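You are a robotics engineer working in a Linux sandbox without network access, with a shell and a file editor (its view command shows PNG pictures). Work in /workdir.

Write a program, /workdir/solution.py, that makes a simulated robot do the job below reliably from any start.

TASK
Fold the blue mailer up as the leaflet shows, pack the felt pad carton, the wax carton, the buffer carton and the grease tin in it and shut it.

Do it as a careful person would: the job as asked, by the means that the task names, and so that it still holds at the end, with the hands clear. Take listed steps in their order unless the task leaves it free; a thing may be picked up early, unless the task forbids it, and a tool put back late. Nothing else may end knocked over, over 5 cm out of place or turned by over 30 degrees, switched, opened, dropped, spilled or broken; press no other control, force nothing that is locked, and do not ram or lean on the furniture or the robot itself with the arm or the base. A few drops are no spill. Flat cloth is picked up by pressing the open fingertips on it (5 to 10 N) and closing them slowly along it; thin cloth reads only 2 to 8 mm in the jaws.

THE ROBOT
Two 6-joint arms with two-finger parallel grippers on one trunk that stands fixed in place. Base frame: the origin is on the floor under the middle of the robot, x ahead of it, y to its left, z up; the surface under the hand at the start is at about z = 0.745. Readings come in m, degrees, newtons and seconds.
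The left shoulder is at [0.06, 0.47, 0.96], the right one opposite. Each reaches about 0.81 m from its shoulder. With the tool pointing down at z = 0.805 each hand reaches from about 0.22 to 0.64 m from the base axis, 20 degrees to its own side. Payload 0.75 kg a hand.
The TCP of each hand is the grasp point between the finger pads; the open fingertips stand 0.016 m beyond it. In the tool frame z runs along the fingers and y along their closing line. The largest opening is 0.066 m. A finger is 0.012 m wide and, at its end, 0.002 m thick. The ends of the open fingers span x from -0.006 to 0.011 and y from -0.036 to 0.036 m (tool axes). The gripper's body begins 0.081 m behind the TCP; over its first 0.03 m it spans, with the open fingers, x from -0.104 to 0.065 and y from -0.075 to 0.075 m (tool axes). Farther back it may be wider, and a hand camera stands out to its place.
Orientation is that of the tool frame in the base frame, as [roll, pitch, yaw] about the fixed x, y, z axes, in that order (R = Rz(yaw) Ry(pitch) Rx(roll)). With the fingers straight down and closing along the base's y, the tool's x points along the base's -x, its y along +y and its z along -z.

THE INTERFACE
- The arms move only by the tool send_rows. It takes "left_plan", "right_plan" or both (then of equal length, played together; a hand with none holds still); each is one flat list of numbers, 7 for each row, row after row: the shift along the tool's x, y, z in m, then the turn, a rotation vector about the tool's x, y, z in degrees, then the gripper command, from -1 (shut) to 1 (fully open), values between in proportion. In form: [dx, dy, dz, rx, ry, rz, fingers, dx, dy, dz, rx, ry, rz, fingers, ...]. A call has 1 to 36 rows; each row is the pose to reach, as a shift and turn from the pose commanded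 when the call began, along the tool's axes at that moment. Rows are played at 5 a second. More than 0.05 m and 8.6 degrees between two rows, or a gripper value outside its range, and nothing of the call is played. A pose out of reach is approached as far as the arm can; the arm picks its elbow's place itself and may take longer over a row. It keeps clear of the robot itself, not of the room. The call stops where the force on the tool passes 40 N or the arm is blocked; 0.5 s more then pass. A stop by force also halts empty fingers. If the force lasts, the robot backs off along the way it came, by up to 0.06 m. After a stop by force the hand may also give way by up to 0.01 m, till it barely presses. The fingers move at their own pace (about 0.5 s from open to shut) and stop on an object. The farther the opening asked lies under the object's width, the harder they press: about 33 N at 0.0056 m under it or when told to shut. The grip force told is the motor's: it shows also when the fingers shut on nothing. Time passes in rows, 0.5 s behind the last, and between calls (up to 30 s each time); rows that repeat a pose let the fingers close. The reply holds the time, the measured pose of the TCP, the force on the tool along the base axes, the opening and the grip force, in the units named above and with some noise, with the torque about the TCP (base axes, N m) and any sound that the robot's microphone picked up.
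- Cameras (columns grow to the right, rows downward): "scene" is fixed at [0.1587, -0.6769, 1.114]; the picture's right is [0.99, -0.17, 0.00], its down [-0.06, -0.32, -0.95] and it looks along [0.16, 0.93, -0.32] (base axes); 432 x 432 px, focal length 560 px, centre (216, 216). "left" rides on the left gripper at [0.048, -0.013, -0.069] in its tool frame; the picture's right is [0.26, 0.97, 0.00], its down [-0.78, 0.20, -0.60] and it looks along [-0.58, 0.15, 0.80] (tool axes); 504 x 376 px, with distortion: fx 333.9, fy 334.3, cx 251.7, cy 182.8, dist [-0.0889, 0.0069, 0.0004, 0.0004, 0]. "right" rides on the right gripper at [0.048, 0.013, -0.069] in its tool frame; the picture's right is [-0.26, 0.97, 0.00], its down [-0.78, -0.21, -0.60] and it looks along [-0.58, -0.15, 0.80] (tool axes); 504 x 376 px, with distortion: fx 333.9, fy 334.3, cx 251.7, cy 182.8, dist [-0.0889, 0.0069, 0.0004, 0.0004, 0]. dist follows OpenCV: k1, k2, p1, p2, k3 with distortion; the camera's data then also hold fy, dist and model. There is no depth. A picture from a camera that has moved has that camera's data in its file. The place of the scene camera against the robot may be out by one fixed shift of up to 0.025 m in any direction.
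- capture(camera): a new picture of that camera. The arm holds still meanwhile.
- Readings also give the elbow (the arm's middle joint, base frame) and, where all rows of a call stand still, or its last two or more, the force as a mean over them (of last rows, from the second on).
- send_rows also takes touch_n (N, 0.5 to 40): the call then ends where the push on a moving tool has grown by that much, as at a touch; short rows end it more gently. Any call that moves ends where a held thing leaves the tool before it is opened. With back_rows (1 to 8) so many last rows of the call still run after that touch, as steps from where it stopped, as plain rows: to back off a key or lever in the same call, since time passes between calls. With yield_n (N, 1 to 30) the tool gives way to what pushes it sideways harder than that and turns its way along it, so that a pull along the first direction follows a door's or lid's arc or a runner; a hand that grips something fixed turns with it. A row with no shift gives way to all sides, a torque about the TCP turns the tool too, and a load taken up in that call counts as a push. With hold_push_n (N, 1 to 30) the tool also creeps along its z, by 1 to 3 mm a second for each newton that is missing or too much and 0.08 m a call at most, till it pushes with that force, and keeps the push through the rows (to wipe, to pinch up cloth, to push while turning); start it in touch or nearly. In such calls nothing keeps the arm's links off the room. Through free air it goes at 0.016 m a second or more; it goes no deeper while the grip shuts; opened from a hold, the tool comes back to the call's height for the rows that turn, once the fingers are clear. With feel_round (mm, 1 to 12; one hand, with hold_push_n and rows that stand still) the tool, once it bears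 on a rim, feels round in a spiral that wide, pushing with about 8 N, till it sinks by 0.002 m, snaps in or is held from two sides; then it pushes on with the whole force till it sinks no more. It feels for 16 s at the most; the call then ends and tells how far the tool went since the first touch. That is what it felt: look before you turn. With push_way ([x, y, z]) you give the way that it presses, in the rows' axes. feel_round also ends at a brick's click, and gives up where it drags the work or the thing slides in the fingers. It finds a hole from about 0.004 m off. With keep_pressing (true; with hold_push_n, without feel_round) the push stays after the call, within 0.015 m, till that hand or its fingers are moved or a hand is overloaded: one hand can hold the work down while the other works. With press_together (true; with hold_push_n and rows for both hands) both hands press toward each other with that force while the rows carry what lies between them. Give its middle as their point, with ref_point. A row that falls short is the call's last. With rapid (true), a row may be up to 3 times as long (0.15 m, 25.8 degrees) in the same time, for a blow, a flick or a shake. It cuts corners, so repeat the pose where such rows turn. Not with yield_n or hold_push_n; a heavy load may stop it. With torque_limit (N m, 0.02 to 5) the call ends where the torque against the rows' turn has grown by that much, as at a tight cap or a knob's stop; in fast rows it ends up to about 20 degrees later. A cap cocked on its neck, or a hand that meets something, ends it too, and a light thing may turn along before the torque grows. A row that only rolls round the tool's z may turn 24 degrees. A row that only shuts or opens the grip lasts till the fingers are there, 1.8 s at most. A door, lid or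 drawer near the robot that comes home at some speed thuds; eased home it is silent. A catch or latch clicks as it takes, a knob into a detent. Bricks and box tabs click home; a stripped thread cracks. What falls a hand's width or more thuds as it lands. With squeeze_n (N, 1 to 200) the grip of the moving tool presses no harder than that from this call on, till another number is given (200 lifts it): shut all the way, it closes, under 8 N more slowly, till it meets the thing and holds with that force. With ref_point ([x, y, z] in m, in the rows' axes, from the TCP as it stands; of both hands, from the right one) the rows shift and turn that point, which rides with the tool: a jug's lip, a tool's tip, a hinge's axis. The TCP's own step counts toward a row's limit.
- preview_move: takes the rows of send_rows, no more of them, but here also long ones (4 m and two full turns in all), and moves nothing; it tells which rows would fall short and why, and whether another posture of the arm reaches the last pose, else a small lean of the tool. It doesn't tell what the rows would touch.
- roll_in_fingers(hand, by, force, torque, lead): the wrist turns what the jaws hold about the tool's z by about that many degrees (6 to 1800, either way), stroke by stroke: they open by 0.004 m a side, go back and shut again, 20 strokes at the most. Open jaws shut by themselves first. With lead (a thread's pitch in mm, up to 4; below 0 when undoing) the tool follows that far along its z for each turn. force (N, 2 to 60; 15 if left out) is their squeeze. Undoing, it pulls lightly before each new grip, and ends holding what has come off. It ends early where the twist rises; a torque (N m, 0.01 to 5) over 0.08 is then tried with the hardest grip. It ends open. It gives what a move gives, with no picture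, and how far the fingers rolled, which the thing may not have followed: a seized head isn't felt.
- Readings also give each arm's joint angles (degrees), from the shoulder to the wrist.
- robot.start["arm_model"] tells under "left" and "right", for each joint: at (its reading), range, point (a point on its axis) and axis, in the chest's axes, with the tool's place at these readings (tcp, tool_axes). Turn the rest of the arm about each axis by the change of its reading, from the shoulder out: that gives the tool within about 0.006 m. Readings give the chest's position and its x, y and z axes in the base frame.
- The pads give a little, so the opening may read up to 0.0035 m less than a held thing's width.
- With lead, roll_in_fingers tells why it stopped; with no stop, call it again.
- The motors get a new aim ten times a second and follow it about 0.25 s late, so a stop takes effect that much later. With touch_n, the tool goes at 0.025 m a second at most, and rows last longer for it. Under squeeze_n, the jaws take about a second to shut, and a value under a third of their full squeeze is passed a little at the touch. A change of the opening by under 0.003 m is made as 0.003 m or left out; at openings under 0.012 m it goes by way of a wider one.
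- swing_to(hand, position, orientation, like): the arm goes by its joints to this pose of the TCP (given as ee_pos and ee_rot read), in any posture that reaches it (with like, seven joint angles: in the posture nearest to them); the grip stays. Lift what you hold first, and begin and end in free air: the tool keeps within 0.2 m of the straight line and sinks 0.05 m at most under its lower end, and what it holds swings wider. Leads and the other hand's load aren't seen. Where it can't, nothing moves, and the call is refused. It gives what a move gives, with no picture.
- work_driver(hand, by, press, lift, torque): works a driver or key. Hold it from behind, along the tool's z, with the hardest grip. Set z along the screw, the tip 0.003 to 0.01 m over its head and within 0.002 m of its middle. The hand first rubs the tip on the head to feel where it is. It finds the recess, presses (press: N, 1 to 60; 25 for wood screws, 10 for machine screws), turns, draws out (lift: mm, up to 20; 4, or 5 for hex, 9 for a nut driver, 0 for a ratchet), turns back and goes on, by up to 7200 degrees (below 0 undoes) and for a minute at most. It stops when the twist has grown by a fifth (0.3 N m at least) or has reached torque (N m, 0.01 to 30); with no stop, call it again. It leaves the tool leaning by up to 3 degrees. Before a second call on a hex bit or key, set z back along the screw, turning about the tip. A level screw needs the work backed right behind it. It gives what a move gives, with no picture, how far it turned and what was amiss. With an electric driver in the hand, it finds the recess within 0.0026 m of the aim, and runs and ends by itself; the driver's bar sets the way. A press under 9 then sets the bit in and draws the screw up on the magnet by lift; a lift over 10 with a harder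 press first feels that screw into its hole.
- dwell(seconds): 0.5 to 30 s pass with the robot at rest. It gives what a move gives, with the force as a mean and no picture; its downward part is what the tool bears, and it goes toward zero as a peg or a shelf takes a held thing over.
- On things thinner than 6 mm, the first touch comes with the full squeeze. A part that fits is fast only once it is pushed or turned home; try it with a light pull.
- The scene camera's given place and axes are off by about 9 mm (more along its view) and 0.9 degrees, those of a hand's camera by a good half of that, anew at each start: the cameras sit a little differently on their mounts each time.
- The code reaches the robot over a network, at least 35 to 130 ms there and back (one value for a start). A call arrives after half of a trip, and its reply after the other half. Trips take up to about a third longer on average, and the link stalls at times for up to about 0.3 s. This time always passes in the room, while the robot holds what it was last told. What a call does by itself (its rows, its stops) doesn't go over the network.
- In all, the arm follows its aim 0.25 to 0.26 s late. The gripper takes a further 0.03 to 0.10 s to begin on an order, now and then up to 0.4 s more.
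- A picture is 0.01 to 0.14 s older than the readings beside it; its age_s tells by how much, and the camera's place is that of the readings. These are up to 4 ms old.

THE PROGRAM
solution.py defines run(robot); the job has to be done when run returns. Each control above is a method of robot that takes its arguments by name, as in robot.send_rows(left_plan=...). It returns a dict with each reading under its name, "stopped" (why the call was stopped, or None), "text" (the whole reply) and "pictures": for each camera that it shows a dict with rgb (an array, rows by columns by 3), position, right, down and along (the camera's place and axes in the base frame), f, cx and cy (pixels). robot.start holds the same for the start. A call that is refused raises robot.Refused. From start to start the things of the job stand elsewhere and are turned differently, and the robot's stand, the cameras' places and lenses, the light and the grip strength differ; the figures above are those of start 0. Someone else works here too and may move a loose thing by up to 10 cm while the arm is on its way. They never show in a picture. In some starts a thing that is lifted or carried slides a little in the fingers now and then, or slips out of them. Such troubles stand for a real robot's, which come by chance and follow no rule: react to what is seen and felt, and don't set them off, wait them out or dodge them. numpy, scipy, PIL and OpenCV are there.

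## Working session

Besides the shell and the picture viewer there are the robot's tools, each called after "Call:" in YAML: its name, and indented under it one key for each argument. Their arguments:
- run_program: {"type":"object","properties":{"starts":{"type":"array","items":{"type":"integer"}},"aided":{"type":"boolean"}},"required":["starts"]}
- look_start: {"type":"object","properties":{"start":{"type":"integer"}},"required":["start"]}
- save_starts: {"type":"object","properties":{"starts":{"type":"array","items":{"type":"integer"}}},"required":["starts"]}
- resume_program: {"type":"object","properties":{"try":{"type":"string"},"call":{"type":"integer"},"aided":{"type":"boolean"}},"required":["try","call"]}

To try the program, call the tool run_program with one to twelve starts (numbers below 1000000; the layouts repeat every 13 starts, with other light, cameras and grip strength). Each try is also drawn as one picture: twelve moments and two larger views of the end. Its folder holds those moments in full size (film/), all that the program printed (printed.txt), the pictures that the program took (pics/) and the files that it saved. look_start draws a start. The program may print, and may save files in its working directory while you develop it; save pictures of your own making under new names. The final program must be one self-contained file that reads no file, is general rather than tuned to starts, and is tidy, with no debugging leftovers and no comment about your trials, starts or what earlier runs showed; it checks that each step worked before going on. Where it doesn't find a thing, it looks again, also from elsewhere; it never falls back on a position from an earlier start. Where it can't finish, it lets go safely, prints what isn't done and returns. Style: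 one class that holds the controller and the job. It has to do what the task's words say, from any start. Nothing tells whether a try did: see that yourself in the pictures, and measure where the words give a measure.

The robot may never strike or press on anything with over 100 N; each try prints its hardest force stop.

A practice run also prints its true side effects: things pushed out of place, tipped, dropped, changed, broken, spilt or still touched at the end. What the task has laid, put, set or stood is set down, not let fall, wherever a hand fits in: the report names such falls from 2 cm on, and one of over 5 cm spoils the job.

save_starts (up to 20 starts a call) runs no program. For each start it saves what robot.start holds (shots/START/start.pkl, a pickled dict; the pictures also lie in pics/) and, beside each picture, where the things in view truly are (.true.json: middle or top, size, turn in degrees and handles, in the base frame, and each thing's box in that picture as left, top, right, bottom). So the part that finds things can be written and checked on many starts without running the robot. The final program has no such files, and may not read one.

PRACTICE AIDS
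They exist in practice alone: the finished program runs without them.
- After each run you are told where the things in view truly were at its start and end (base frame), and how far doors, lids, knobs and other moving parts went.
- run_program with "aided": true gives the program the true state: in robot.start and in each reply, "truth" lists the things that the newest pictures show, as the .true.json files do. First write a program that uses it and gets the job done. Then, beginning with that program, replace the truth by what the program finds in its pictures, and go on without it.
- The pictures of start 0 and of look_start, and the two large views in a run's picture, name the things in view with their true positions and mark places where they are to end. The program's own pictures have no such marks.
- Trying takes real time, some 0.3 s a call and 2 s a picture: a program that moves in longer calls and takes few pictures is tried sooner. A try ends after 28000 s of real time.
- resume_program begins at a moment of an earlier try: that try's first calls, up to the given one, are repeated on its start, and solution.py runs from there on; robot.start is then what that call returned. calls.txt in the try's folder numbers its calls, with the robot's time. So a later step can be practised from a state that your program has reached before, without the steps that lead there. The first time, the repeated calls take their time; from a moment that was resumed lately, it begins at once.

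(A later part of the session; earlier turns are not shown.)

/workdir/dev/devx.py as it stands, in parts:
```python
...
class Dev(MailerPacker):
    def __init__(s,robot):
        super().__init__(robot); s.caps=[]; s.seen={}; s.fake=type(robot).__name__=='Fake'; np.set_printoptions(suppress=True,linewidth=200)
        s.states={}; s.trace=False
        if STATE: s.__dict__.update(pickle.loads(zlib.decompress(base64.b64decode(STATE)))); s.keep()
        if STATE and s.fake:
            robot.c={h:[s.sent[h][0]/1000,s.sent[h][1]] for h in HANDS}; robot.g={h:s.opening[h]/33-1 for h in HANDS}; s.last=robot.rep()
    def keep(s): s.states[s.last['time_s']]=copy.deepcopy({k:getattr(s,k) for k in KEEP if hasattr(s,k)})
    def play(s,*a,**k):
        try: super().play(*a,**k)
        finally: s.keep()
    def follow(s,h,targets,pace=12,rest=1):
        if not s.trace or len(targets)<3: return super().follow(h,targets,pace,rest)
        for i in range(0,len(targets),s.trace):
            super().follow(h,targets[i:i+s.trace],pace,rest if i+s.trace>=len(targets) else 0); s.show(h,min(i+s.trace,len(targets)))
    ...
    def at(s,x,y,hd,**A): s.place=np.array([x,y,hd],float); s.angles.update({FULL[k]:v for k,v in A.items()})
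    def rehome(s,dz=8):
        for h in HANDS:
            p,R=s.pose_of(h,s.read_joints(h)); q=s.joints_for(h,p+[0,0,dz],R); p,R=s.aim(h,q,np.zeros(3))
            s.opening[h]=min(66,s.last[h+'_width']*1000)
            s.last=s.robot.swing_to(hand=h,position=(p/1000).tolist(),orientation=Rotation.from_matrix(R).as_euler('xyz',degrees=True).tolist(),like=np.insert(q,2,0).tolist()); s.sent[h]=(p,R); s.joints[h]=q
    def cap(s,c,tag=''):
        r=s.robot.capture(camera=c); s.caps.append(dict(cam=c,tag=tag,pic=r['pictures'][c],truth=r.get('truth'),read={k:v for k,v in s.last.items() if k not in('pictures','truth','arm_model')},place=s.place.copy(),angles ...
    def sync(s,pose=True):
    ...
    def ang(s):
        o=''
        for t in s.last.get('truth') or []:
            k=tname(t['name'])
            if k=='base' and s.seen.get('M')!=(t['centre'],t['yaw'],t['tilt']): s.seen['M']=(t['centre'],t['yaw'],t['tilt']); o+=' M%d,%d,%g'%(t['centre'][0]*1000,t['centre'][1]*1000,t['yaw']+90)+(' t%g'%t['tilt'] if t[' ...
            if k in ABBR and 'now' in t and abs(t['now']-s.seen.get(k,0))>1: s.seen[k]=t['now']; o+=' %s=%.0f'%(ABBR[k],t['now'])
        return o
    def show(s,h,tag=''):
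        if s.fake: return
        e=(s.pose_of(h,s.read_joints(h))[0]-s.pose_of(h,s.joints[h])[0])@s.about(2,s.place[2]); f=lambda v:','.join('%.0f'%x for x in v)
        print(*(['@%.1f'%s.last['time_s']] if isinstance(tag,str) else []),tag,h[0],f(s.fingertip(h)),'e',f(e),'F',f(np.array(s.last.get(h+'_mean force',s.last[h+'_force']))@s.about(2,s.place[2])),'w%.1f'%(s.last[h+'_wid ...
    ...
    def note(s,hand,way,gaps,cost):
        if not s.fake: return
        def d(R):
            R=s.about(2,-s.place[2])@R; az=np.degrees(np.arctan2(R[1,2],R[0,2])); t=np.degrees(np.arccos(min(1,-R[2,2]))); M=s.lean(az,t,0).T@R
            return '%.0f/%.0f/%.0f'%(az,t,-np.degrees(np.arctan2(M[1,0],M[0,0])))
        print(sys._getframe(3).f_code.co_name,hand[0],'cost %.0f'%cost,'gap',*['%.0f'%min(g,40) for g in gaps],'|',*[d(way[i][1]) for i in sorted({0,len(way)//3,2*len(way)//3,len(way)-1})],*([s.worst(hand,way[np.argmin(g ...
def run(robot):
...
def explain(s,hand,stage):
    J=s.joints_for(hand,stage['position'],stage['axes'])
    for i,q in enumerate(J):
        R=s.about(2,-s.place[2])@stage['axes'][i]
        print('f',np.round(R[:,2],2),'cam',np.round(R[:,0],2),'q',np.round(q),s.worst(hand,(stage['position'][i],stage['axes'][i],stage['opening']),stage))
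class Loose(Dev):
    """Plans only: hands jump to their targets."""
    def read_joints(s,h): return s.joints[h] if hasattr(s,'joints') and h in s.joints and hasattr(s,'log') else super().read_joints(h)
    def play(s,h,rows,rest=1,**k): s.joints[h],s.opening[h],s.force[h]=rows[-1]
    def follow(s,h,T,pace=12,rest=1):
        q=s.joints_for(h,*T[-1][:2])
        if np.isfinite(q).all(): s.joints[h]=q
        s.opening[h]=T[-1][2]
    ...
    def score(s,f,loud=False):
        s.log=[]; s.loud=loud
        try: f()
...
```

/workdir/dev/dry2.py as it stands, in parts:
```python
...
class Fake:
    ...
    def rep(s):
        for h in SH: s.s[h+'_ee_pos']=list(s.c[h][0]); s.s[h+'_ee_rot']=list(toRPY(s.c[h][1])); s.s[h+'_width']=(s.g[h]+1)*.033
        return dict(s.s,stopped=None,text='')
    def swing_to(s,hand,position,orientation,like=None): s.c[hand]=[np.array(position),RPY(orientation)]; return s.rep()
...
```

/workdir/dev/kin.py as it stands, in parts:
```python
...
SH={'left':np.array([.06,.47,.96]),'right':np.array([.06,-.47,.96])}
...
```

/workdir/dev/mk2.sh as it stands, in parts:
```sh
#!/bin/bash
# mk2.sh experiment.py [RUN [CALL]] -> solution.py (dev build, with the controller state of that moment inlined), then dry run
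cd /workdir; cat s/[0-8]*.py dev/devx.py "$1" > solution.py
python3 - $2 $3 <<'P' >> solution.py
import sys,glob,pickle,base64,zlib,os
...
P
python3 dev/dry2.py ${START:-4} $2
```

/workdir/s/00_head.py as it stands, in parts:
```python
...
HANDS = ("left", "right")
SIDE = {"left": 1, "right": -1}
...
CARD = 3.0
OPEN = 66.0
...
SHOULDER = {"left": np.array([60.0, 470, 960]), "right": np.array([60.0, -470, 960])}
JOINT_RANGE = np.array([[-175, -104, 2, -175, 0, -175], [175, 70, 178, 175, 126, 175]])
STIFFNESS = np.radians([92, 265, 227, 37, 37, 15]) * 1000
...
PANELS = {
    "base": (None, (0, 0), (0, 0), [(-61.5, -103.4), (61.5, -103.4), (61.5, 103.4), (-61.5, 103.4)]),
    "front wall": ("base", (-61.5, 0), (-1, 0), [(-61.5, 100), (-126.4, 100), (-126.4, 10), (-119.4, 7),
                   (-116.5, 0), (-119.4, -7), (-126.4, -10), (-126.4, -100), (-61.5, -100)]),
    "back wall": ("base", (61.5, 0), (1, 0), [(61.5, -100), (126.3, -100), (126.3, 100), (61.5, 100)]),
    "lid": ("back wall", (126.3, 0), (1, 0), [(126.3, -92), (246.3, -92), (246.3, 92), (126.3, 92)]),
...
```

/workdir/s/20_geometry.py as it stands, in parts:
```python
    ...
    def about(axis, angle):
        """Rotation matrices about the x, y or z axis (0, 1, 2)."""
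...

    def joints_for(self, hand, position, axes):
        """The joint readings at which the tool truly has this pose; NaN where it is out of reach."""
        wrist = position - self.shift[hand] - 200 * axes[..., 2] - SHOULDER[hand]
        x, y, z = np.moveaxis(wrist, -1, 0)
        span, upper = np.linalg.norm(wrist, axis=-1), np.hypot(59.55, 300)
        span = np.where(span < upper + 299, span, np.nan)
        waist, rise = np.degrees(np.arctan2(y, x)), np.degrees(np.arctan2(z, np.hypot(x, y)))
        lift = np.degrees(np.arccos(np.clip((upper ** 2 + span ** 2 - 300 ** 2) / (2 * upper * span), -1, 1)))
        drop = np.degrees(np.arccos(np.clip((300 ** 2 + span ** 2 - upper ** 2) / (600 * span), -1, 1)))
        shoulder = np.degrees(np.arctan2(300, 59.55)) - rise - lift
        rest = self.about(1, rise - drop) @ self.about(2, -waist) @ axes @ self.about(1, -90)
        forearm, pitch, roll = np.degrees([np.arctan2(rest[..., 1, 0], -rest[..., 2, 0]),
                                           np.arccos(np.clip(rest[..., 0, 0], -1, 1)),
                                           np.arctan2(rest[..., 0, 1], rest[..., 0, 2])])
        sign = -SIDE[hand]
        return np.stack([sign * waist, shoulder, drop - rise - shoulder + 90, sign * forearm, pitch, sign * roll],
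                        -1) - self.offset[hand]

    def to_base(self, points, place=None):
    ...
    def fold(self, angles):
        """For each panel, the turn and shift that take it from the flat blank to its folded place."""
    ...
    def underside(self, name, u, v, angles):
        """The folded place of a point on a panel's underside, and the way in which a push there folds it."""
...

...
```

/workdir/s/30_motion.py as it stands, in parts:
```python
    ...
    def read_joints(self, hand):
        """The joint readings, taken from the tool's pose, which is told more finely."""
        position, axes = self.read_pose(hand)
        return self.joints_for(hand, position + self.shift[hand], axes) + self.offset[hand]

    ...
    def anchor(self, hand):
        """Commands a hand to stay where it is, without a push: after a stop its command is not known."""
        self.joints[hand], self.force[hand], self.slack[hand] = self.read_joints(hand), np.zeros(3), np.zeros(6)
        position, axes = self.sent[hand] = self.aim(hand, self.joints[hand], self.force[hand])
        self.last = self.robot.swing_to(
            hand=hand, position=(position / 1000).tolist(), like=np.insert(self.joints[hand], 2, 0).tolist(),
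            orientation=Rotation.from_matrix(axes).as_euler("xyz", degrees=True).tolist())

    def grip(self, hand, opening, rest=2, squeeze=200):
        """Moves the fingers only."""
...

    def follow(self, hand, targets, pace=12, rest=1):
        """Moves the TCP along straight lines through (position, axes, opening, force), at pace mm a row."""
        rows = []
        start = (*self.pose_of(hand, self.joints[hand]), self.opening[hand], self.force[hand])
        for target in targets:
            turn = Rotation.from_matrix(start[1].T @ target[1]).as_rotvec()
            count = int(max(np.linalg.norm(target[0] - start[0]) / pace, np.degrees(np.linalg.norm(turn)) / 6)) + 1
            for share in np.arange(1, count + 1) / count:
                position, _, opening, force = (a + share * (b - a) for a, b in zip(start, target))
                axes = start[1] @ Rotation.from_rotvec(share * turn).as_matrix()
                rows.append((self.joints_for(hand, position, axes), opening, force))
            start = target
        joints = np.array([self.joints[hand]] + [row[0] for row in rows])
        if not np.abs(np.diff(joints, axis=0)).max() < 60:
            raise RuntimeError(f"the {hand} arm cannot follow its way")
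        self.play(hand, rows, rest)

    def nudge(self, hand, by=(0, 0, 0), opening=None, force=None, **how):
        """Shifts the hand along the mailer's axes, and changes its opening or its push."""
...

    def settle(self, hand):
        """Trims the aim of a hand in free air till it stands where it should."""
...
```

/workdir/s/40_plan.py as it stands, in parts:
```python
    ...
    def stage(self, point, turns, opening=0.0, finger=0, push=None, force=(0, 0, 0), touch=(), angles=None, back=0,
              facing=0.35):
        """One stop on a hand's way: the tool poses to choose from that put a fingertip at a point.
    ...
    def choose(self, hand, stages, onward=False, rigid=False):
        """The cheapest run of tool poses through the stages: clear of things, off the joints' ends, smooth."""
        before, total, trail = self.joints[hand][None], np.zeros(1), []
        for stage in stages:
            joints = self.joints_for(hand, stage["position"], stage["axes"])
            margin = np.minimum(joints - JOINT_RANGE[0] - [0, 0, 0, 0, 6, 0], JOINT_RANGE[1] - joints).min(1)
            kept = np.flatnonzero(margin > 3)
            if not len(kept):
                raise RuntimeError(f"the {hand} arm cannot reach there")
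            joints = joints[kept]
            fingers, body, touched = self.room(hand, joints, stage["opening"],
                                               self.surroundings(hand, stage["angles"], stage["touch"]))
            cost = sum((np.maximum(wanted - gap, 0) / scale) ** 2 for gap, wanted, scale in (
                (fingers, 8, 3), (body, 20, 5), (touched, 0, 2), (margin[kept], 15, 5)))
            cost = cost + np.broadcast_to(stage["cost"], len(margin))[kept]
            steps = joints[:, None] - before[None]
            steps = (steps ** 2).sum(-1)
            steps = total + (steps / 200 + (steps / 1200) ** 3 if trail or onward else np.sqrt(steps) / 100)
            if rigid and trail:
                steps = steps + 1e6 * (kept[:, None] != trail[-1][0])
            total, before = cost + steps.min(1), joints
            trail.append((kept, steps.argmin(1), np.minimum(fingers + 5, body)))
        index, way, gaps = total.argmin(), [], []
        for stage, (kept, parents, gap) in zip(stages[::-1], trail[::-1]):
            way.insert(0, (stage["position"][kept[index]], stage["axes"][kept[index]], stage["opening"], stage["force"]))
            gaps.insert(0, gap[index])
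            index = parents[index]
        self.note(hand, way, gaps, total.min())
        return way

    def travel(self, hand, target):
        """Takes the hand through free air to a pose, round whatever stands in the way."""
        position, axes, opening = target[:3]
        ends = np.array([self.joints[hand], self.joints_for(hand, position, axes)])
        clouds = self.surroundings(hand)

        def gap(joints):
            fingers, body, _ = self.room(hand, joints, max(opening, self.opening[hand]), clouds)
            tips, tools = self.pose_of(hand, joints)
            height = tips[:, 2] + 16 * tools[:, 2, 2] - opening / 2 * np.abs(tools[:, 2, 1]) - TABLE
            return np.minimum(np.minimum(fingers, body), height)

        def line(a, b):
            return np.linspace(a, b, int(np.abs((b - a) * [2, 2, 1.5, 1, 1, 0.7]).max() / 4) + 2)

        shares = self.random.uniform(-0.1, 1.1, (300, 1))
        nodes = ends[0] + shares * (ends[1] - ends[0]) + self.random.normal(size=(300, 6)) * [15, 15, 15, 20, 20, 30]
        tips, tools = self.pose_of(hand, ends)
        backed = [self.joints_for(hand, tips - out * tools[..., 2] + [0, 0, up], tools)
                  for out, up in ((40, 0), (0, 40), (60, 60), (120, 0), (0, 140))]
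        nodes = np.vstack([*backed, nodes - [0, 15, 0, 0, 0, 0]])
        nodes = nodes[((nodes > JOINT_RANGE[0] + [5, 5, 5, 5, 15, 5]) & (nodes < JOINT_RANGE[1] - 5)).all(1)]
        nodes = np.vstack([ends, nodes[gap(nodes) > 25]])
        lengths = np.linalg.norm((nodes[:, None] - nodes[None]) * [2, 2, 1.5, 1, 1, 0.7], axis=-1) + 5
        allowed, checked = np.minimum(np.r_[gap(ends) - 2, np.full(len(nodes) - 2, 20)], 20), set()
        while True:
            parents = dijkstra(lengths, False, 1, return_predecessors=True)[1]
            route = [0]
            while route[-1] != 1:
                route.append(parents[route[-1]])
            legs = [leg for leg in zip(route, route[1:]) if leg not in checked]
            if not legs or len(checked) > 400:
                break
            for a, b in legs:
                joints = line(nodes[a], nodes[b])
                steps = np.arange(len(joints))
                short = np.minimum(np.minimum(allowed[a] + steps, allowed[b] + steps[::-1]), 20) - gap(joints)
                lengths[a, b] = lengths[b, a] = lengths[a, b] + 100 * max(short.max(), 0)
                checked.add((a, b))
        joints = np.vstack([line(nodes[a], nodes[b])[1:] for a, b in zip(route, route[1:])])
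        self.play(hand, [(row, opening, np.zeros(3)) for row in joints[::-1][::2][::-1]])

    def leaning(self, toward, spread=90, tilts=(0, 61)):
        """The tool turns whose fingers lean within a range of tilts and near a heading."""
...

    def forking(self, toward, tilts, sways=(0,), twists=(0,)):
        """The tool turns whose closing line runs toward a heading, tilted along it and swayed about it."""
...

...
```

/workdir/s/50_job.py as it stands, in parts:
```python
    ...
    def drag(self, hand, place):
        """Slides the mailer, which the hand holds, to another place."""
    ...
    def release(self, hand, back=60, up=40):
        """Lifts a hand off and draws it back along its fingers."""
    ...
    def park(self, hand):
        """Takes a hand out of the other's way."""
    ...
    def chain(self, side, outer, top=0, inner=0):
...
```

```bash
cd /workdir
cat >> s/50_job.py <<'P'

    def beside(self, hand, twists=(0,)):
        """The tool turns that come at the standing lid from a hand's own side, closing across it."""
        return self.forking(0, [0], [SIDE[hand] * sway for sway in range(50, 91, 10)], twists)

    def clamp_lid(self, hand):
        """Grips the standing lid, reaching past its wing."""
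        point, push = self.underside("lid", 200, SIDE[hand] * 78, {})
        way = self.choose(hand, [self.stage(point + push * CARD / 2, self.beside(hand), OPEN, back=back,
                                            touch=["lid", f"{hand} wing"]) for back in (100, 0)])
        self.travel(hand, way[0])
        self.follow(hand, way[1:])
        self.grip(hand, 0, 3)
        self.nudge(hand, force=(0, 0, -6))

    def fold_flap(self, hand):
        """Sweeps the tuck flap over, far past square."""
        name, spot = "flap", (288, SIDE[hand] * 45)
        turns = self.leaning(-45 * SIDE[hand], 70, (0, 61))
        point, push = self.underside(name, *spot, {name: -25})
        stages = [self.stage(point, turns, push=push, back=back, facing=-0.3) for back in (45, 0)]
        for angle in np.linspace(0, 155, 11):
            point, push = self.underside(name, *spot, {name: angle})
            stages.append(self.stage(point, turns, push=push, force=push * min(angle / 5, 7), touch=[name],
                                     angles={name: angle}, facing=np.interp(angle, [0, 120], [-0.1, 0.35])))
        way = self.choose(hand, stages)
        self.travel(hand, way[0])
        self.follow(hand, way[1:])
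        self.follow(hand, [(*stop[:3], np.zeros(3)) for stop in way[:5:-1]], pace=20, rest=0)
        self.angles[name] = 80

    def fold_wing(self, hand):
        """One finger sweeps a wing round while the other goes behind the lid; they end pinching it flat."""
        name, spot = f"{hand} wing", (198, SIDE[hand] * 132)
        turns, front = self.beside(hand, range(-40, 41, 10)), np.array([-1.0, 0, 0])
        point, push = self.underside(name, *spot, {name: self.angles[name] - 25})
        stages = [self.stage(point, turns, 0, front, back=back) for back in (50, 0)]
        for angle, opening in ((0, 0), (20, 10), (40, 25), (60, 40), (80, 52), (100, 52), (118, 46), (135, 38), (150, 29), (162, 20)):
            point, push = self.underside(name, *spot, {name: angle})
            stages.append(self.stage(point, turns if angle < 110 else self.beside(hand, (-10, 0, 10)), opening, front, None,
                                     push * min(angle / 5, 5) * (angle < 140), [name, "lid"], {name: angle}))
        way = self.choose(hand, stages)
        self.travel(hand, way[0])
        self.follow(hand, way[1:])
        self.grip(hand, 0, 3)
        self.angles[name] = 175
P
cat > dev/e40.py <<'P'
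def exp(s):
    s.angles.update({k:89 for k in PANELS if k.split()[-1] in('wall','ear','top')}); s.angles['left wing']=-31
    s.grip('left',30); s.release('left',70,20); s.park('left'); s.cap('scene'); s.sync()
    s.drag('right',(400,70,0)); s.grip('right',44); s.release('right',50,10); s.cap('scene'); s.sync(); print(s.ang())
    s.clamp_lid('left'); s.angles['left wing']=0; s.trace=3
    s.fold_flap('right'); s.cap('scene'); s.show('right','flap')
    s.fold_wing('right'); s.cap('scene'); s.show('right','wing')
    s.grip('left',50); s.release('left',70,10); s.cap('scene'); s.sync(); s.show('left','rel')
    s.fold_wing('left'); s.cap('scene'); s.show('left','wing')
    for h in HANDS:
        s.grip(h,66); s.release(h,90,0); s.angles[h+' wing']=90
    s.cap('scene'); s.sync(); print(s.ang())
P
tail -3 runs/070_start4/calls.txt; dev/mk2.sh dev/e40.py 70
```

```text
317 507.7 s send_rows
318 507.8 s capture
319 507.8 s capture
park l cost 1 gap 40 | -0/10/30

ERR the left arm cannot reach there
state at 507.7 for 070_start4 call 319 time 507.8
Traceback (most recent call last):
  File "/workdir/dev/dry2.py", line 24, in <module>
    os.chdir('/tmp'); t=time.time(); f=Fake(int(sys.argv[1])); runpy.run_path('/workdir/solution.py')['run'](f)
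                                                               ~~~~~~~~~~~~~~~~~~~~~~~~~~~~~~~~~~~~~~~~~~~~~^^^
  File "/workdir/solution.py", line 747, in run
    try: exp(s)
         ~~~^^^
  File "/workdir/solution.py", line 778, in exp
    s.clamp_lid('left'); s.angles['left wing']=0; s.trace=3
    ~~~~~~~~~~~^^^^^^^^
  File "/workdir/solution.py", line 634, in clamp_lid
    way = self.choose(hand, [self.stage(point + push * CARD / 2, self.beside(hand), OPEN, back=back,
  File "/workdir/solution.py", line 729, in choose
    s.stg=stages; return super().choose(hand,stages,*a,**k)
                         ~~~~~~~~~~~~~~^^^^^^^^^^^^^^^^^^^^
  File "/workdir/solution.py", line 363, in choose
    raise RuntimeError(f"the {hand} arm cannot reach there")
RuntimeError: the left arm cannot reach there
```

```bash
cd /workdir; sed -i 's/\[SIDE\[hand\] \* sway for sway in range(50, 91, 10)\]/[-SIDE[hand] * sway for sway in range(50, 91, 10)]/' s/50_job.py; dev/mk2.sh dev/e40.py 70 2>&1 | tail -12
```

```text
state at 507.7 for 070_start4 call 319 time 507.8
park l cost 1 gap 40 | -0/10/30

clamp_lid l cost 3 gap 40 19 | -90/50/180 -90/50/180
fold_flap r cost 12 gap 25 13 30 29 28 25 28 27 23 17 15 13 12 | 101/51/4 104/41/1 104/41/1 63/45/42
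fold_wing r cost 6 gap 37 17 21 21 22 22 22 22 22 22 22 21 | 110/80/-0 110/90/-0 100/90/-0 100/90/-0
fold_wing l cost 4 gap 40 16 40 40 40 40 40 39 35 33 29 27 | -110/90/180 -110/90/180 -100/90/180 -100/90/180

dry ok: robot 64 s, cpu 1.8 s, max rotvec step 7.7
```

Call:
resume_program:
  try: "070_start4"
  call: 319
  aided: true

```text
start 4: the program ran to its end; ended at 580 s after 45 calls; force stops 0; side effects: none; picture: runs/077_start4/film.png
truly, at the start (base frame, m): blue mailer middle [0.386, 0.152, 0.746], turned -84.0 degrees; felt pad carton middle [0.424, -0.345, 0.763], turned -169.0 degrees; blue mailer inside top [0.389, 0.152, 0.748], turned -84.0 degrees; wax carton middle [0.411, -0.278, 0.763], turned -169.0 degrees; buffer carton middle [0.398, -0.213, 0.763], turned -169.0 degrees; grease tin middle [0.343, -0.153, 0.763], turned -169.0 degrees; blue mailer front wall middle [0.292, 0.143, 0.746], turned to 0.0 degrees (shut 90.0, open 0.0); blue mailer right front ear middle [0.306, 0.016, 0.746], turned to -0.0 degrees (shut 90.0, open 0.0); blue mailer right outer wall middle [0.399, 0.017, 0.746], turned to 0.0 degrees (shut 90.0, open 0.0); blue mailer right wall top middle [0.402, -0.019, 0.746], turned to 0.0 degrees (shut 90.0, open 0.0); blue mailer back wall middle [0.479, 0.161, 0.746], turned to -0.0 degrees (shut 90.0, open 0.0); spares board middle [0.405, -0.249, 0.749], turned -169.0 degrees; blue mailer right back ear middle [0.49, 0.034, 0.746], turned to 0.0 degrees (shut 90.0, open 0.0); blue mailer left front ear middle [0.281, 0.27, 0.746], turned to -0.0 degrees (shut 90.0, open 0.0); blue mailer right inner wall middle [0.406, -0.054, 0.746], turned to 0.0 degrees (shut 90.0, open 0.0); blue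 mailer left outer wall middle [0.372, 0.287, 0.746], turned to 0.0 degrees (shut 90.0, open 0.0)
truly, at the end (base frame, m): blue mailer middle [0.399, 0.078, 0.746], turned -75.0 degrees; felt pad carton middle [0.424, -0.345, 0.763], turned -169.0 degrees; blue mailer inside top [0.402, 0.079, 0.748], turned -75.0 degrees; wax carton middle [0.411, -0.279, 0.763], turned -169.0 degrees; buffer carton middle [0.398, -0.214, 0.763], turned -169.0 degrees; grease tin middle [0.344, -0.153, 0.763], turned -169.0 degrees; blue mailer left lid wing middle [0.427, 0.206, 0.872], turned to 4.4 degrees (shut 90.0, open 0.0); blue mailer right lid wing middle [0.458, 0.004, 0.873], turned to 103.6 degrees (shut 90.0, open 0.0); blue mailer right wall top middle [0.424, -0.019, 0.812], turned to 80.7 degrees (shut 90.0, open 0.0); blue mailer right back ear middle [0.457, -0.01, 0.777], turned to 89.6 degrees (shut 90.0, open 0.0); blue mailer left back ear middle [0.406, 0.183, 0.777], turned to 89.6 degrees (shut 90.0, open 0.0); blue mailer right outer wall middle [0.425, -0.022, 0.779], turned to 89.6 degrees (shut 90.0, open 0.0); blue mailer left wall top middle [0.373, 0.175, 0.812], turned to 82.9 degrees (shut 90.0, open 0.0); blue mailer lid middle [0.458, 0.094, 0.871], turned to -1.2 degrees (shut 90.0, open 0.0); blue mailer right inner wall middle [0.423, -0.015, 0.781], turned to 98.6 degrees (shut 90.0, open 0.0); blue mailer tuck flap middle [0.459, 0.094, 0.96], turned to 1.1 degrees (shut 90.0, open 0.0)
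truly, parts that move: blue mailer front wall turns from 90 (shut) to 0 (open) degrees: 0 at the start, 0 to 149.3 on the way, 89.9 at the end; blue mailer right front ear turns from 90 (shut) to 0 (open) degrees: -0 at the start, -35 to 160.4 on the way, 89.6 at the end; blue mailer right outer wall turns from 90 (shut) to 0 (open) degrees: 0 at the start, 0 to 90.7 on the way, 89.6 at the end; blue mailer right wall top turns from 90 (shut) to 0 (open) degrees: 0 at the start, 0 to 82.1 on the way, 80.7 at the end; blue mailer back wall turns from 90 (shut) to 0 (open) degrees: -0 at the start, -0 to 148.5 on the way, 90.4 at the end; blue mailer right back ear turns from 90 (shut) to 0 (open) degrees: 0 at the start, -11.2 to 152 on the way, 89.6 at the end; blue mailer left front ear turns from 90 (shut) to 0 (open) degrees: -0 at the start, -35 to 158 on the way, 89.6 at the end; blue mailer right inner wall turns from 90 (shut) to 0 (open) degrees: 0 at the start, 0 to 124 on the way, 98.6 at the end
 M400,76,1 rwt=81 fw=90 riw=98 row=90 rbe=90 bw=90 lwt=83
3 r 57,-47,222 e -1,-2,-5 F 17,10,0 w0.0  M406,76,0 lw=-7 flap=7 lid=2 lbe=90 liw=96 low=90 lfe=90
6 r 36,-54,205 e 5,-8,-6 F 16,9,6 w0.0  M404,78,-5 flap=12 lid=7 bw=91
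9 r 39,-59,173 e 16,-14,-6 F 4,1,6 w0.0  M402,79,-8 lw=-4 flap=7 lid=8
12 r 76,-71,151 e 34,-25,-0 F 11,1,1 w0.0  M401,81,-8 lw=-2 lid=6 flap=2
3 r 38,-56,166 e 12,-11,-3 F -7,-9,-2 w0.0  M390,91,-15 t1 lw=8 flap=3 lid=4
6 r 33,-52,205 e 8,-7,3 F -9,-8,-3 w0.0  M397,84,-11 t1 lw=4 flap=5
7 r 37,-51,210 e 6,-6,-1 F -11,-10,-2 w0.0  M400,82,-9 t1 lw=1 lid=6
@546.1 flap r 37,-51,210 e 6,-6,-1 F -11,-10,-2 w0.0 
3 r 52,-132,133 e -5,-4,-6 F 14,2,-7 w9.8  M404,77,-3 t1 rw=14 lw=-3 lid=0 flap=1
6 r 45,-93,136 e -6,3,-2 F 11,2,-6 w51.8  M401,79,-4 t1 rw=83 lw=-2
9 r 61,-64,140 e 7,-3,2 F -10,-8,4 w38.6  M410,74,1 t1 rw=139 lw=-4
11 r 62,-55,139 e 1,-3,0 F -11,-8,4 w20.0  M411,73,2 t1 rw=156 lw=-5
@558.4 wing r 63,-55,138 e 3,-3,0 F -8,-7,3 w7.5  M408,74,0 t1 rw=172
@561.4 rel l 66,135,194 e 4,4,-1 F 10,-2,-3 w50.2  M405,75,2 t1
3 l 50,128,136 e -3,-0,-1 F 10,-0,-7 w9.9  M399,71,7 t1 lw=3 lid=-1
6 l 50,101,135 e 3,5,-2 F 10,3,-7 w52.4  M394,62,12 t1 lw=32
9 l 69,78,140 e 18,16,3 F -8,11,5 w38.7  M406,52,12 t1 lw=8
11 l 76,75,140 e 19,22,2 F -9,13,6 w20.4  M414,53,8 t1 lw=12
@573.7 wing l 76,74,140 e 19,22,2 F -9,12,5 w0.0  M418,55,4 t2 lw=15
 M399,78,15 lw=4 rw=104
```

```bash
cd /workdir
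python3 - <<'P'
p='s/50_job.py'; t=open(p).read()
a=t.index('    def clamp_lid')
new='''    def clamp_side(self, hand, press=16):
        """Grips a locked side wall and presses it down, clear of where the flap and the wings are to come."""
        turns = self.forking(-90 * SIDE[hand], [0], range(-50, 51, 10))
        turns = turns[turns[:, 0, 2] > 0.3]
        way = self.choose(hand, [self.stage(np.array([-22, SIDE[hand] * 100.4, 46]), turns, 40, back=back,
                                            touch=self.chain(hand, 0), angles={"flap": 70}) for back in (60, 0)])
        self.travel(hand, way[0])
        self.follow(hand, way[1:])
        self.grip(hand, 0, 3)
        self.nudge(hand, force=(0, 0, -press), rest=2)

    def bend(self, hand, name, spot, slants, end, lean=0, force=0):
        """Creases a panel of the lid: it lies between the fingers, whose tips pinch its hinge, and turns with them."""
        fingers = self.about(2, np.array(slants)) @ -np.array([*PANELS[name][2], 0])
        flat = np.array([np.c_[np.cross([0, 0, up], along), [0, 0, up], along] for along in fingers for up in (1, -1)])
        start, lid, stages = self.angles[name], self.angles["lid"], []
        for share, opening, back in ((0, 50, 85), (0, 30, 0), *((share, 0, 0) for share in np.linspace(0, 1, 7)),
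                                     (1, 24, 0), (0.8, 40, 40), (0.7, 40, 85)):
            angles = {name: start + share * (end - start), "lid": lid + share * (lean - lid)}
            turn, shift = self.fold({**self.angles, **angles})[name]
            stages.append(self.stage(turn @ [*spot, CARD / 2] + shift, turn @ flat, opening, back=back, angles=angles,
                                     force=(force * (share > 0) * (opening == 0), 0, 0), touch=[name, "lid"]))
        way = self.choose(hand, stages, rigid=True)
        self.travel(hand, way[0])
        self.follow(hand, way[1:2])
        self.grip(hand, 0, 3)
        self.follow(hand, way[3:9])
        self.grip(hand, 24)
        self.follow(hand, way[10:], pace=20)
        self.angles[name] = 0.55 * end

    def fold_flap(self, hand):
        self.bend(hand, "flap", (245, SIDE[hand] * 25), [SIDE[hand] * slant for slant in (30, 40, 50)], 135, -10, 3)

    def fold_wing(self, hand):
        """Creases a wing; then one finger sweeps it round while the other goes behind the lid, and both pinch it flat."""
        name, spot = f"{hand} wing", (195, SIDE[hand] * 132)
        self.bend(hand, name, (195, SIDE[hand] * 90.5), [-SIDE[hand] * slant for slant in (0, 10, 20, 30)], 80)
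        turns, front = self.beside(hand, range(-40, 41, 10)), np.array([-1.0, 0, 0])
        point, push = self.underside(name, *spot, {name: 10})
        stages = [self.stage(point, turns, 10, front, back=back) for back in (50, 0)]
        for angle, opening, force in ((40, 25, 0), (60, 40, 2), (80, 52, 4), (100, 52, 4), (118, 46, 4), (135, 38, 2), (150, 29, 0),
                                      (162, 20, 0)):
            point, push = self.underside(name, *spot, {name: angle})
            stages.append(self.stage(point, turns if angle < 110 else self.beside(hand, (-10, 0, 10)), opening, front, None,
                                     push * force, [name, "lid"], {name: angle}))
        way = self.choose(hand, stages)
        self.travel(hand, way[0])
        self.follow(hand, way[1:])
        self.grip(hand, 0, 3)
        self.show(hand, 'flat')
        self.follow(hand, [(*stop[:3], np.zeros(3)) for stop in way[:2:-1]], pace=20, rest=0)
        self.release(hand, 60, 0)
        self.angles[name] = 98

    def press_ridge(self, hand, press=16):
        """Holds the mailer by the outer edge of a side wall, which leaves the lid free to shut."""
        turns = self.forking(0, [0], [-SIDE[hand] * sway for sway in (30, 40)])
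        point = np.array([0, SIDE[hand] * 104.5, 68.5])
        way = self.choose(hand, [self.stage(point + [0, 0, up], turns, OPEN, back=back, touch=self.chain(hand, 0))
                                 for up, back in ((10, 50), (8, 0), (0, 0))])
        self.travel(hand, way[0])
        self.follow(hand, way[1:2], rest=1)
        self.settle(hand)
        self.follow(hand, [(*way[2][:3], np.array([0, 0, -press]))], pace=5, rest=2)

    def shut_lid(self, hand):
        """One finger brings the lid down while the other tucks the flap in; then the lid is pressed home."""
        stages, far = [], np.array([1.0, 0, 0])
        for lid, flap, force in ((-20, 70, 0), (0, 70, 0), (15, 70, 3), (30, 72, 3), (44, 80, 3), (51, 96, 3), (56, 110, 3), (60, 116, 3),
                                 (66, 116, 3), (72, 110, 3), (80, 70, 5), (90, 70, 8)):
            angles = {"lid": lid, "flap": flap}
            upper, push = self.underside("lid", 229, SIDE[hand] * 10, angles)
            lower, tuck = self.underside("flap", 276 if flap > 75 else 300, SIDE[hand] * 10, angles)
            span = upper - lower
            tilt = np.clip(np.degrees(np.arctan2(span[2], span[0])), 0, 60 if lid < 75 else 20)
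            turns = self.forking(0, [tilt], [-SIDE[hand] * sway for sway in range(0, 61, 10)])
            opening = min(np.linalg.norm(span), OPEN) if flap > 75 else OPEN
            if not stages:
                stages.append(self.stage(upper, turns, opening, far, back=60))
            stages.append(self.stage(upper, turns, opening, far, None, force * push + tuck * np.clip(flap - 70, 0, 40) / 8,
                                     ["lid", "flap"], {"lid": max(lid, 0), "flap": flap if lid < 75 else 180 - lid}))
        way = self.choose(hand, stages)
        self.travel(hand, way[0])
        self.follow(hand, way[1:], pace=8)
        for press in (14, 20):
            self.nudge(hand, force=(0, 0, -press), rest=2)
            self.show(hand, 'home')
'''
open(p,'w').write(t[:a]+new)
P
cat > dev/e40.py <<'P'
def exp(s):
    s.cap('scene'); s.sync(); print(s.ang()); s.trace=3
    if s.fake: s.at(400,76,0)
    s.angles['left wing']=-31
    s.clamp_side('left'); s.fold_flap('right'); s.cap('scene'); s.show('right','flap'); s.sync()
    s.fold_wing('right'); s.cap('scene'); s.show('right','wing')
    s.grip('left',40); s.release('left',60,10); s.cap('scene'); s.sync(); s.clamp_side('right')
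    s.fold_wing('left'); s.cap('scene'); s.show('left','wing')
    s.grip('right',40); s.release('right',60,10); s.cap('scene'); s.sync(); print(s.ang())
    s.press_ridge('left'); s.trace=2; s.shut_lid('right'); s.cap('scene')
    for h in HANDS: s.release(h)
    s.cap('scene'); print(s.ang())
P
grep -n capture runs/077_start4/calls.txt | tail -8; python3 -c "
print(open('runs/077_start4/calls.txt').read().split('\n')[326:336])"
```

```text
319:319 507.8 s capture
323:323 514.4 s capture
329:329 522.1 s capture
342:342 546.2 s capture
349:349 558.5 s capture
352:352 561.4 s capture
359:359 573.8 s capture
364:364 580.1 s capture
['327 520.7 s send_rows', '328 522.0 s send_rows', '329 522.1 s capture', '330 526.3 s send_rows', '331 528.9 s send_rows', '332 530.7 s send_rows', '333 531.6 s send_rows', '334 535.5 s send_rows', '335 537.7 s send_rows', '336 539.3 s send_rows']
```

```bash
cd /workdir; dev/mk2.sh dev/e40.py 77 329 2>&1 | tail -14
```

```text
  File "/workdir/solution.py", line 826, in exp
    s.fold_wing('right'); s.cap('scene'); s.show('right','wing')
    ~~~~~~~~~~~^^^^^^^^^
  File "/workdir/solution.py", line 668, in fold_wing
    self.bend(hand, name, (195, SIDE[hand] * 90.5), [-SIDE[hand] * slant for slant in (0, 10, 20, 30)], 80)
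    ~~~~~~~~~^^^^^^^^^^^^^^^^^^^^^^^^^^^^^^^^^^^^^^^^^^^^^^^^^^^^^^^^^^^^^^^^^^^^^^^^^^^^^^^^^^^^^^^^^^^^^^
  File "/workdir/solution.py", line 653, in bend
    way = self.choose(hand, stages, rigid=True)
  File "/workdir/solution.py", line 776, in choose
    s.stg=stages; return super().choose(hand,stages,*a,**k)
                         ~~~~~~~~~~~~~~^^^^^^^^^^^^^^^^^^^^
  File "/workdir/solution.py", line 363, in choose
    raise RuntimeError(f"the {hand} arm cannot reach there")
RuntimeError: the right arm cannot reach there
```

```bash
cd /workdir; dev/mk2.sh dev/e40.py 77 329 2>&1 | head -5; cat > dev/e38.py <<'P'
def exp(s):
    s.at(400,76,0)
    try: s.fold_wing('right')
    except RuntimeError:
        for st in s.stg[::2]: print(np.round(s.joints_for('right',st['position'],st['axes']))[[0,1,6,7]].tolist(), np.round(st['position'][0]))
P
dev/mk2.sh dev/e38.py 77 329 2>&1 | tail -8
```

```text
state at 522.0 for 077_start4 call 329 time 522.1

clamp_side l cost 1 gap 21 15 | 0/20/-0 0/20/-0
bend r cost 772 gap 40 6 6 6 6 6 6 6 -16 -16 17 40 | 92/30/178 41/49/-120 35/119/-71 30/87/-92 rwt:b[ -20   20 -180] -15 row:b[ -20   20 -179] -15
ERR the right arm cannot reach there
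state at 522.0 for 077_start4 call 329 time 522.1
[[19.0, 44.0, 101.0, 116.0, 77.0, -143.0], [19.0, 44.0, 101.0, 116.0, 77.0, 37.0], [23.0, 27.0, 96.0, 82.0, 53.0, -106.0], [23.0, 27.0, 96.0, 82.0, 53.0, 73.0]] [ 462. -115.  882.]
[[28.0, 48.0, 90.0, 122.0, 69.0, -139.0], [28.0, 49.0, 90.0, 122.0, 69.0, 40.0], [31.0, 37.0, 86.0, 86.0, 46.0, -105.0], [31.0, 37.0, 87.0, 86.0, 46.0, 74.0]] [463. -30. 882.]
[[38.0, 41.0, 108.0, 162.0, 60.0, -163.0], [38.0, 42.0, 107.0, 162.0, 60.0, 16.0], [40.0, 29.0, 101.0, 122.0, 19.0, -123.0], [40.0, 29.0, 102.0, 124.0, 20.0, 55.0]] [457. -29. 882.]
[[52.0, 41.0, 108.0, -151.0, 60.0, 173.0], [52.0, 41.0, 108.0, -151.0, 60.0, -7.0], [51.0, 29.0, 102.0, -115.0, 16.0, 136.0], [51.0, 29.0, 103.0, -117.0, 17.0, -42.0]] [451. -25. 882.]
[[63.0, 47.0, 93.0, -110.0, 67.0, 148.0], [63.0, 48.0, 92.0, -110.0, 67.0, -32.0], [60.0, 36.0, 89.0, -73.0, 43.0, 113.0], [60.0, 36.0, 89.0, -73.0, 43.0, -66.0]] [448. -19. 882.]
[[61.0, 39.0, 112.0, -131.0, 66.0, 165.0], [61.0, 40.0, 112.0, -132.0, 67.0, -15.0], [58.0, 24.0, 106.0, -91.0, 28.0, 121.0], [58.0, 24.0, 106.0, -92.0, 29.0, -57.0]] [414. -40. 883.]
dry ok: robot 0 s, cpu 0.3 s, max rotvec step 0.0
```

```bash
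cd /workdir; python3 - <<'P'
def sub(p,*pairs):
    t=open(p).read()
    for a,b in pairs:
        assert t.count(a)==1,(p,a,t.count(a)); t=t.replace(a,b)
    open(p,'w').write(t)
sub('s/00_head.py',("[[-175, -104, 2, -175, 0, -175]","[[-175, -104, 2, -175, -103, -175]"))
sub('s/20_geometry.py',('''    def joints_for(self, hand, position, axes):
        """The joint readings at which the tool truly has this pose; NaN where it is out of reach."""''',
'''    def joints_for(self, hand, position, axes, near):
        """The joint readings at which the tool truly has this pose; NaN where it is out of reach.

        Of the wrist's two postures, that nearer to the joints given is taken; with near = 1 or -1, that bent so.
        """'''),
('''        return np.stack([sign * waist, shoulder, drop - rise - shoulder + 90, sign * forearm, pitch, sign * roll],
                        -1) - self.offset[hand]
''','''        down, up = (np.stack([sign * waist, shoulder, drop - rise - shoulder + 90, sign * a, b, sign * c], -1) - self.offset[hand]
                    for a, b, c in ((forearm, pitch, roll), (forearm % 360 - 180, -pitch, roll % 360 - 180)))
        if np.ndim(near) == 0:
            return down if near > 0 else up
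        return np.where((np.abs(down - near).sum(-1) < np.abs(up - near).sum(-1))[..., None], down, up)
'''))
sub('s/30_motion.py',("return self.joints_for(hand, position + self.shift[hand], axes) + self.offset[hand]",
 """near = np.delete(self.last[f"{hand}_joint angles"], 2) - self.offset[hand]
        return self.joints_for(hand, position + self.shift[hand], axes, near) + self.offset[hand]"""),
('''        self.joints[hand], self.force[hand], self.slack[hand] = self.read_joints(hand), np.zeros(3), np.zeros(6)
        position''','''        self.swing(hand, self.read_joints(hand))

    def swing(self, hand, joints):
        """Takes an arm by its joints to these readings."""
        self.joints[hand], self.force[hand], self.slack[hand] = joints, np.zeros(3), np.zeros(6)
        position'''),
("        rows = []\n        start = (*self.pose_of","        rows, joints = [], self.joints[hand]\n        start = (*self.pose_of"),
("                rows.append((self.joints_for(hand, position, axes), opening, force))","                joints = self.joints_for(hand, position, axes, joints)\n                rows.append((joints, opening, force))"),
("zip(start, target))","zip(start[:4], target))"))
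sub('s/40_plan.py',('''            joints = self.joints_for(hand, stage["position"], stage["axes"])
            margin = np.minimum(joints - JOINT_RANGE[0] - [0, 0, 0, 0, 6, 0], JOINT_RANGE[1] - joints).min(1)
''','''            joints = np.vstack([self.joints_for(hand, stage["position"], stage["axes"], wrist) for wrist in (1, -1)])
            margin = np.minimum(joints - JOINT_RANGE[0], JOINT_RANGE[1] - joints).min(1)
            margin = np.minimum(margin, np.abs(joints[:, 4]) - 6)
'''),
("            joints = joints[kept]\n","            joints, margin, kept = joints[kept], margin[kept], kept % len(stage[\"axes\"])\n"),
("(margin[kept], 15, 5)","(margin, 15, 5)"),
('''np.broadcast_to(stage["cost"], len(margin))[kept]''','''np.broadcast_to(stage["cost"], len(stage["axes"]))[kept]'''),
("            steps = joints[:, None] - before[None]\n            steps = (steps ** 2).sum(-1)\n","            steps = ((joints[:, None] - before[None]) ** 2).sum(-1) + 1e4 * (joints[:, None, 4] * before[:, 4] < 0)\n"),
("trail.append((kept, steps.argmin(1), np.minimum(fingers + 5, body)))","trail.append((kept, joints, steps.argmin(1), np.minimum(fingers + 5, body)))"),
("for stage, (kept, parents, gap) in","for stage, (kept, joints, parents, gap) in"),
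('''stage["opening"], stage["force"]))''','''stage["opening"], stage["force"],
                           joints[index]))'''),
('''        position, axes, opening = target[:3]
        ends = np.array([self.joints[hand], self.joints_for(hand, position, axes)])
''','''        opening, ends = target[2], np.array([self.joints[hand], target[4]])
'''),
("+ [0, 0, up], tools)","+ [0, 0, up], tools, ends)"),
("nodes = nodes[((nodes > JOINT_RANGE[0] + [5, 5, 5, 5, 15, 5]) & (nodes < JOINT_RANGE[1] - 5)).all(1)]","nodes = nodes[((nodes > JOINT_RANGE[0] + 5) & (nodes < JOINT_RANGE[1] - 5)).all(1) & (np.abs(nodes[:, 4]) > 15)]"),
("axis=-1) + 5\n","axis=-1) + 5\n        lengths += 60 * (nodes[:, None, 4] * nodes[:, 4] < 0)\n"),
('''        joints = np.vstack([line(nodes[a], nodes[b])[1:] for a, b in zip(route, route[1:])])
        self.play(hand, [(row, opening, np.zeros(3)) for row in joints[::-1][::2][::-1]])
''','''        rows = []
        for a, b in zip(route, route[1:]):
            for joints in line(nodes[a], nodes[b])[:0:-2][::-1]:
                if abs(joints[4]) > 8 or nodes[a, 4] * nodes[b, 4] > 0:
                    if joints[4] * (rows[-1][0] if rows else self.joints[hand])[4] < 0:
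                        self.play(hand, rows, 0)
                        self.swing(hand, joints)
                        rows = []
                    rows.append((joints, opening, np.zeros(3)))
        self.play(hand, rows)
'''))
sub('dev/devx.py',("q=s.joints_for(h,p+[0,0,dz],R)","q=s.joints_for(h,p+[0,0,dz],R,s.read_joints(h))"),
("J=s.joints_for(hand,stage['position'],stage['axes'])","J=s.joints_for(hand,stage['position'],stage['axes'],1)"),
("q=s.joints_for(h,*T[-1][:2])","q=T[-1][4] if len(T[-1])>4 else s.joints_for(h,*T[-1][:2],s.joints[h])"),
("""            robot.c={h:[s.sent""","""            robot.q={h:s.joints[h] for h in HANDS}; robot.c={h:[s.sent"""),
("        s.states={}; s.trace=False\n","        s.states={}; s.trace=False\n        if s.fake: robot.owner=s\n"),
("print(sys._getframe(3).f_code.co_name,hand[0],","print(sys._getframe(3).f_code.co_name,hand[0],'q5 %.0f'%way[0][4][4],"))
sub('dev/dry2.py',("        return dict(s.s,stopped=None,text='')","        if hasattr(s,'owner'):\n            for h in SH: s.s[h+'_joint angles']=list(np.insert(s.owner.joints[h],2,0))\n        return dict(s.s,stopped=None,text='')"))
P
sed -i 's/for slant in (30, 40, 50)\], 135, -10, 3)/for slant in (10, 20, 30, 40, 50)], 125, -10, 3)/' s/50_job.py
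dev/mk2.sh dev/e40.py 77 329 2>&1 | tail -14
```

```text
    s.fold_wing('left'); s.cap('scene'); s.show('left','wing')
    ~~~~~~~~~~~^^^^^^^^
  File "/workdir/solution.py", line 689, in fold_wing
    self.bend(hand, name, (195, SIDE[hand] * 90.5), [-SIDE[hand] * slant for slant in (0, 10, 20, 30)], 80)
    ~~~~~~~~~^^^^^^^^^^^^^^^^^^^^^^^^^^^^^^^^^^^^^^^^^^^^^^^^^^^^^^^^^^^^^^^^^^^^^^^^^^^^^^^^^^^^^^^^^^^^^^
  File "/workdir/solution.py", line 678, in bend
    self.follow(hand, way[3:9])
    ~~~~~~~~~~~^^^^^^^^^^^^^^^^
  File "/workdir/solution.py", line 766, in follow
    super().follow(h,targets[i:i+s.trace],pace,rest if i+s.trace>=len(targets) else 0); s.show(h,min(i+s.trace,len(targets)))
    ~~~~~~~~~~~~~~^^^^^^^^^^^^^^^^^^^^^^^^^^^^^^^^^^^^^^^^^^^^^^^^^^^^^^^^^^^^^^^^^^^^
  File "/workdir/solution.py", line 325, in follow
    raise RuntimeError(f"the {hand} arm cannot follow its way")
RuntimeError: the left arm cannot follow its way
```

```bash
cd /workdir; cat > dev/mk2tail <<'E'
E
rm dev/mk2tail; sed -i 's|^python3 dev/dry2.py ${START:-4} $2|python3 dev/dry2.py ${START:-4} $2 2>/tmp/err \|\| grep -v "^ *[~^]*$" /tmp/err \| tail -${TB:-3}|' dev/mk2.sh; dev/mk2.sh dev/e40.py 77 329
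```

```text
clamp_side l q5 40 cost 1 gap 21 15 | 0/20/-0 0/20/-0
bend r q5 84 cost 439 gap 40 6 6 6 6 6 6 6 3 3 24 40 | 92/30/178 44/47/-123 32/111/-77 30/81/-95 riw:b[  10   79 -115] 4 rwt:b[  10   79 -115] 4
bend r q5 -68 cost 51 gap 40 22 22 22 22 22 17 16 16 16 23 40 | 89/80/179 63/80/179 10/80/180 34/79/180
fold_wing r q5 -76 cost 2 gap 40 22 40 40 40 40 40 32 25 21 | 80/90/-180 80/90/-180 80/90/-180 80/90/-180
clamp_side r q5 54 cost 9 gap 26 8 | -0/30/0 -0/30/0 fw:f 9 rw:b[ 77 -16 -54] 12
bend l q5 98 cost 56067 gap 40 19 19 19 19 19 19 16 12 12 28 39 | -122/61/-179 -85/60/-179 -10/60/-180 -44/60/-179
ERR the left arm cannot follow its way

  File "/workdir/solution.py", line 325, in follow
    raise RuntimeError(f"the {hand} arm cannot follow its way")
RuntimeError: the left arm cannot follow its waystate at 522.0 for 077_start4 call 329 time 522.1
```

```bash
cd /workdir; cat > dev/e38.py <<'P'
def exp(s):
    d=Loose(s.robot); J=copy.deepcopy(d.joints)
    for hd in (-20,0,20):
      for x in (370,400,430):
        o=[]
        for y in (0,40,80):
            d.joints=copy.deepcopy(J); d.place=np.array((x,y,hd),float); d.angles.update({'flap':0,'lid':0,'left wing':0,'right wing':0}); r=[]
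            for f,a in ((lambda:(d.park('right'),d.clamp_side('left')),{}),(lambda:d.fold_flap('right'),{'flap':68}),(lambda:d.fold_wing('right'),{'right wing':98}),(lambda:(d.park('left'),d.clamp_side('right')),{}),(lambda:d.fold_wing('left'),{'left wing':98}),(lambda:(d.park('right'),d.press_ridge('left'),d.shut_lid('right')),{})):
                d.score(f); d.angles.update(a); r.append(sum(c for n,c,g in d.log))
            o.append(' '.join('%3.0f'%min(c,999) for c in r))
        print(hd,x,' | '.join(o))
P
dev/mk2.sh dev/e38.py 77 329
```

```text
-20 370   2 160  42  24  50  49 |   2 142  43  24  49  54 |   2 131  45  24  50  66
-20 400   2 164  43  11  54  39 |   2 144  44  10  52  47 |   2 133  47  10  53  54
-20 430   2 168  44  10  64  43 |   2 147  46  10  58  48 |   2 138  50  10  75  79
0 370   2 323  45  11  46  93 |   2 274  48  11  45  78 |   2 354  51  11  44  88
0 400   2 358  47  11  47  97 |   2 887  50  11  46  94 |   2 410  55  11  45  96
0 430   2 600  50  11  50 118 |   2 857  53  11  48 108 |   2 999  59  11  46 115
20 370   2 225  51  11  42 145 |   2 245  55  11  43 160 |   2 278  64  11  44 193
20 400   2 222  55  11  43 143 |   2 243  62  11  42 170 |   2 999  79  11  43 999
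20 430   2 226  65  11  44 154 |   2 999 161  11  43 999 |   2 999 999  11  43 999
dry ok: robot 0 s, cpu 10.0 s, max rotvec step 0.0state at 522.0 for 077_start4 call 329 time 522.1
```

```bash
cd /workdir; python3 - <<'P'
t=open('dev/e40.py').read()
t=t.replace("""    s.cap('scene'); s.sync(); print(s.ang()); s.trace=3
    if s.fake: s.at(400,76,0)
    s.angles['left wing']=-31
""","""    s.angles.update({k:89 for k in PANELS if k.split()[-1] in('wall','ear','top')}); s.angles['left wing']=-31
    s.grip('left',30); s.release('left',70,20); s.park('left'); s.cap('scene'); s.sync()
    s.drag('right',(410,65,-20)); s.grip('right',44); s.release('right',50,10); s.cap('scene'); s.sync(); print(s.ang()); s.trace=3
""").replace("    s.fold_wing('left');","    s.angles['left wing']=-18; s.fold_wing('left');")
open('dev/e40.py','w').write(t)
P
dev/mk2.sh dev/e40.py 70
```

```text
park l q5 63 cost 1 gap 40 | -0/10/30

clamp_side l q5 33 cost 2 gap 24 16 | 0/20/-0 0/20/-0
bend r q5 64 cost 136 gap 40 6 6 6 6 6 6 6 4 4 24 40 | 93/30/176 44/46/-124 32/111/-77 30/81/-95 riw:b[  10   80 -117] 6 rwt:b[  10   80 -117] 6
bend r q5 -62 cost 43 gap 40 22 22 22 22 22 18 17 17 17 24 40 | 89/80/178 63/79/178 10/79/180 34/79/179
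fold_wing r q5 -80 cost 2 gap 40 22 40 40 40 40 40 31 25 21 | 80/90/-180 80/90/-180 80/90/-180 80/90/-180
clamp_side r q5 -72 cost 7 gap 26 8 | -0/30/0 -0/30/0 fw:f 10 rw:b[ 79 -16 -53] 14
ERR the left arm cannot reach there

  File "/workdir/solution.py", line 376, in choose
    raise RuntimeError(f"the {hand} arm cannot reach there")
RuntimeError: the left arm cannot reach therestate at 507.7 for 070_start4 call 319 time 507.8
```

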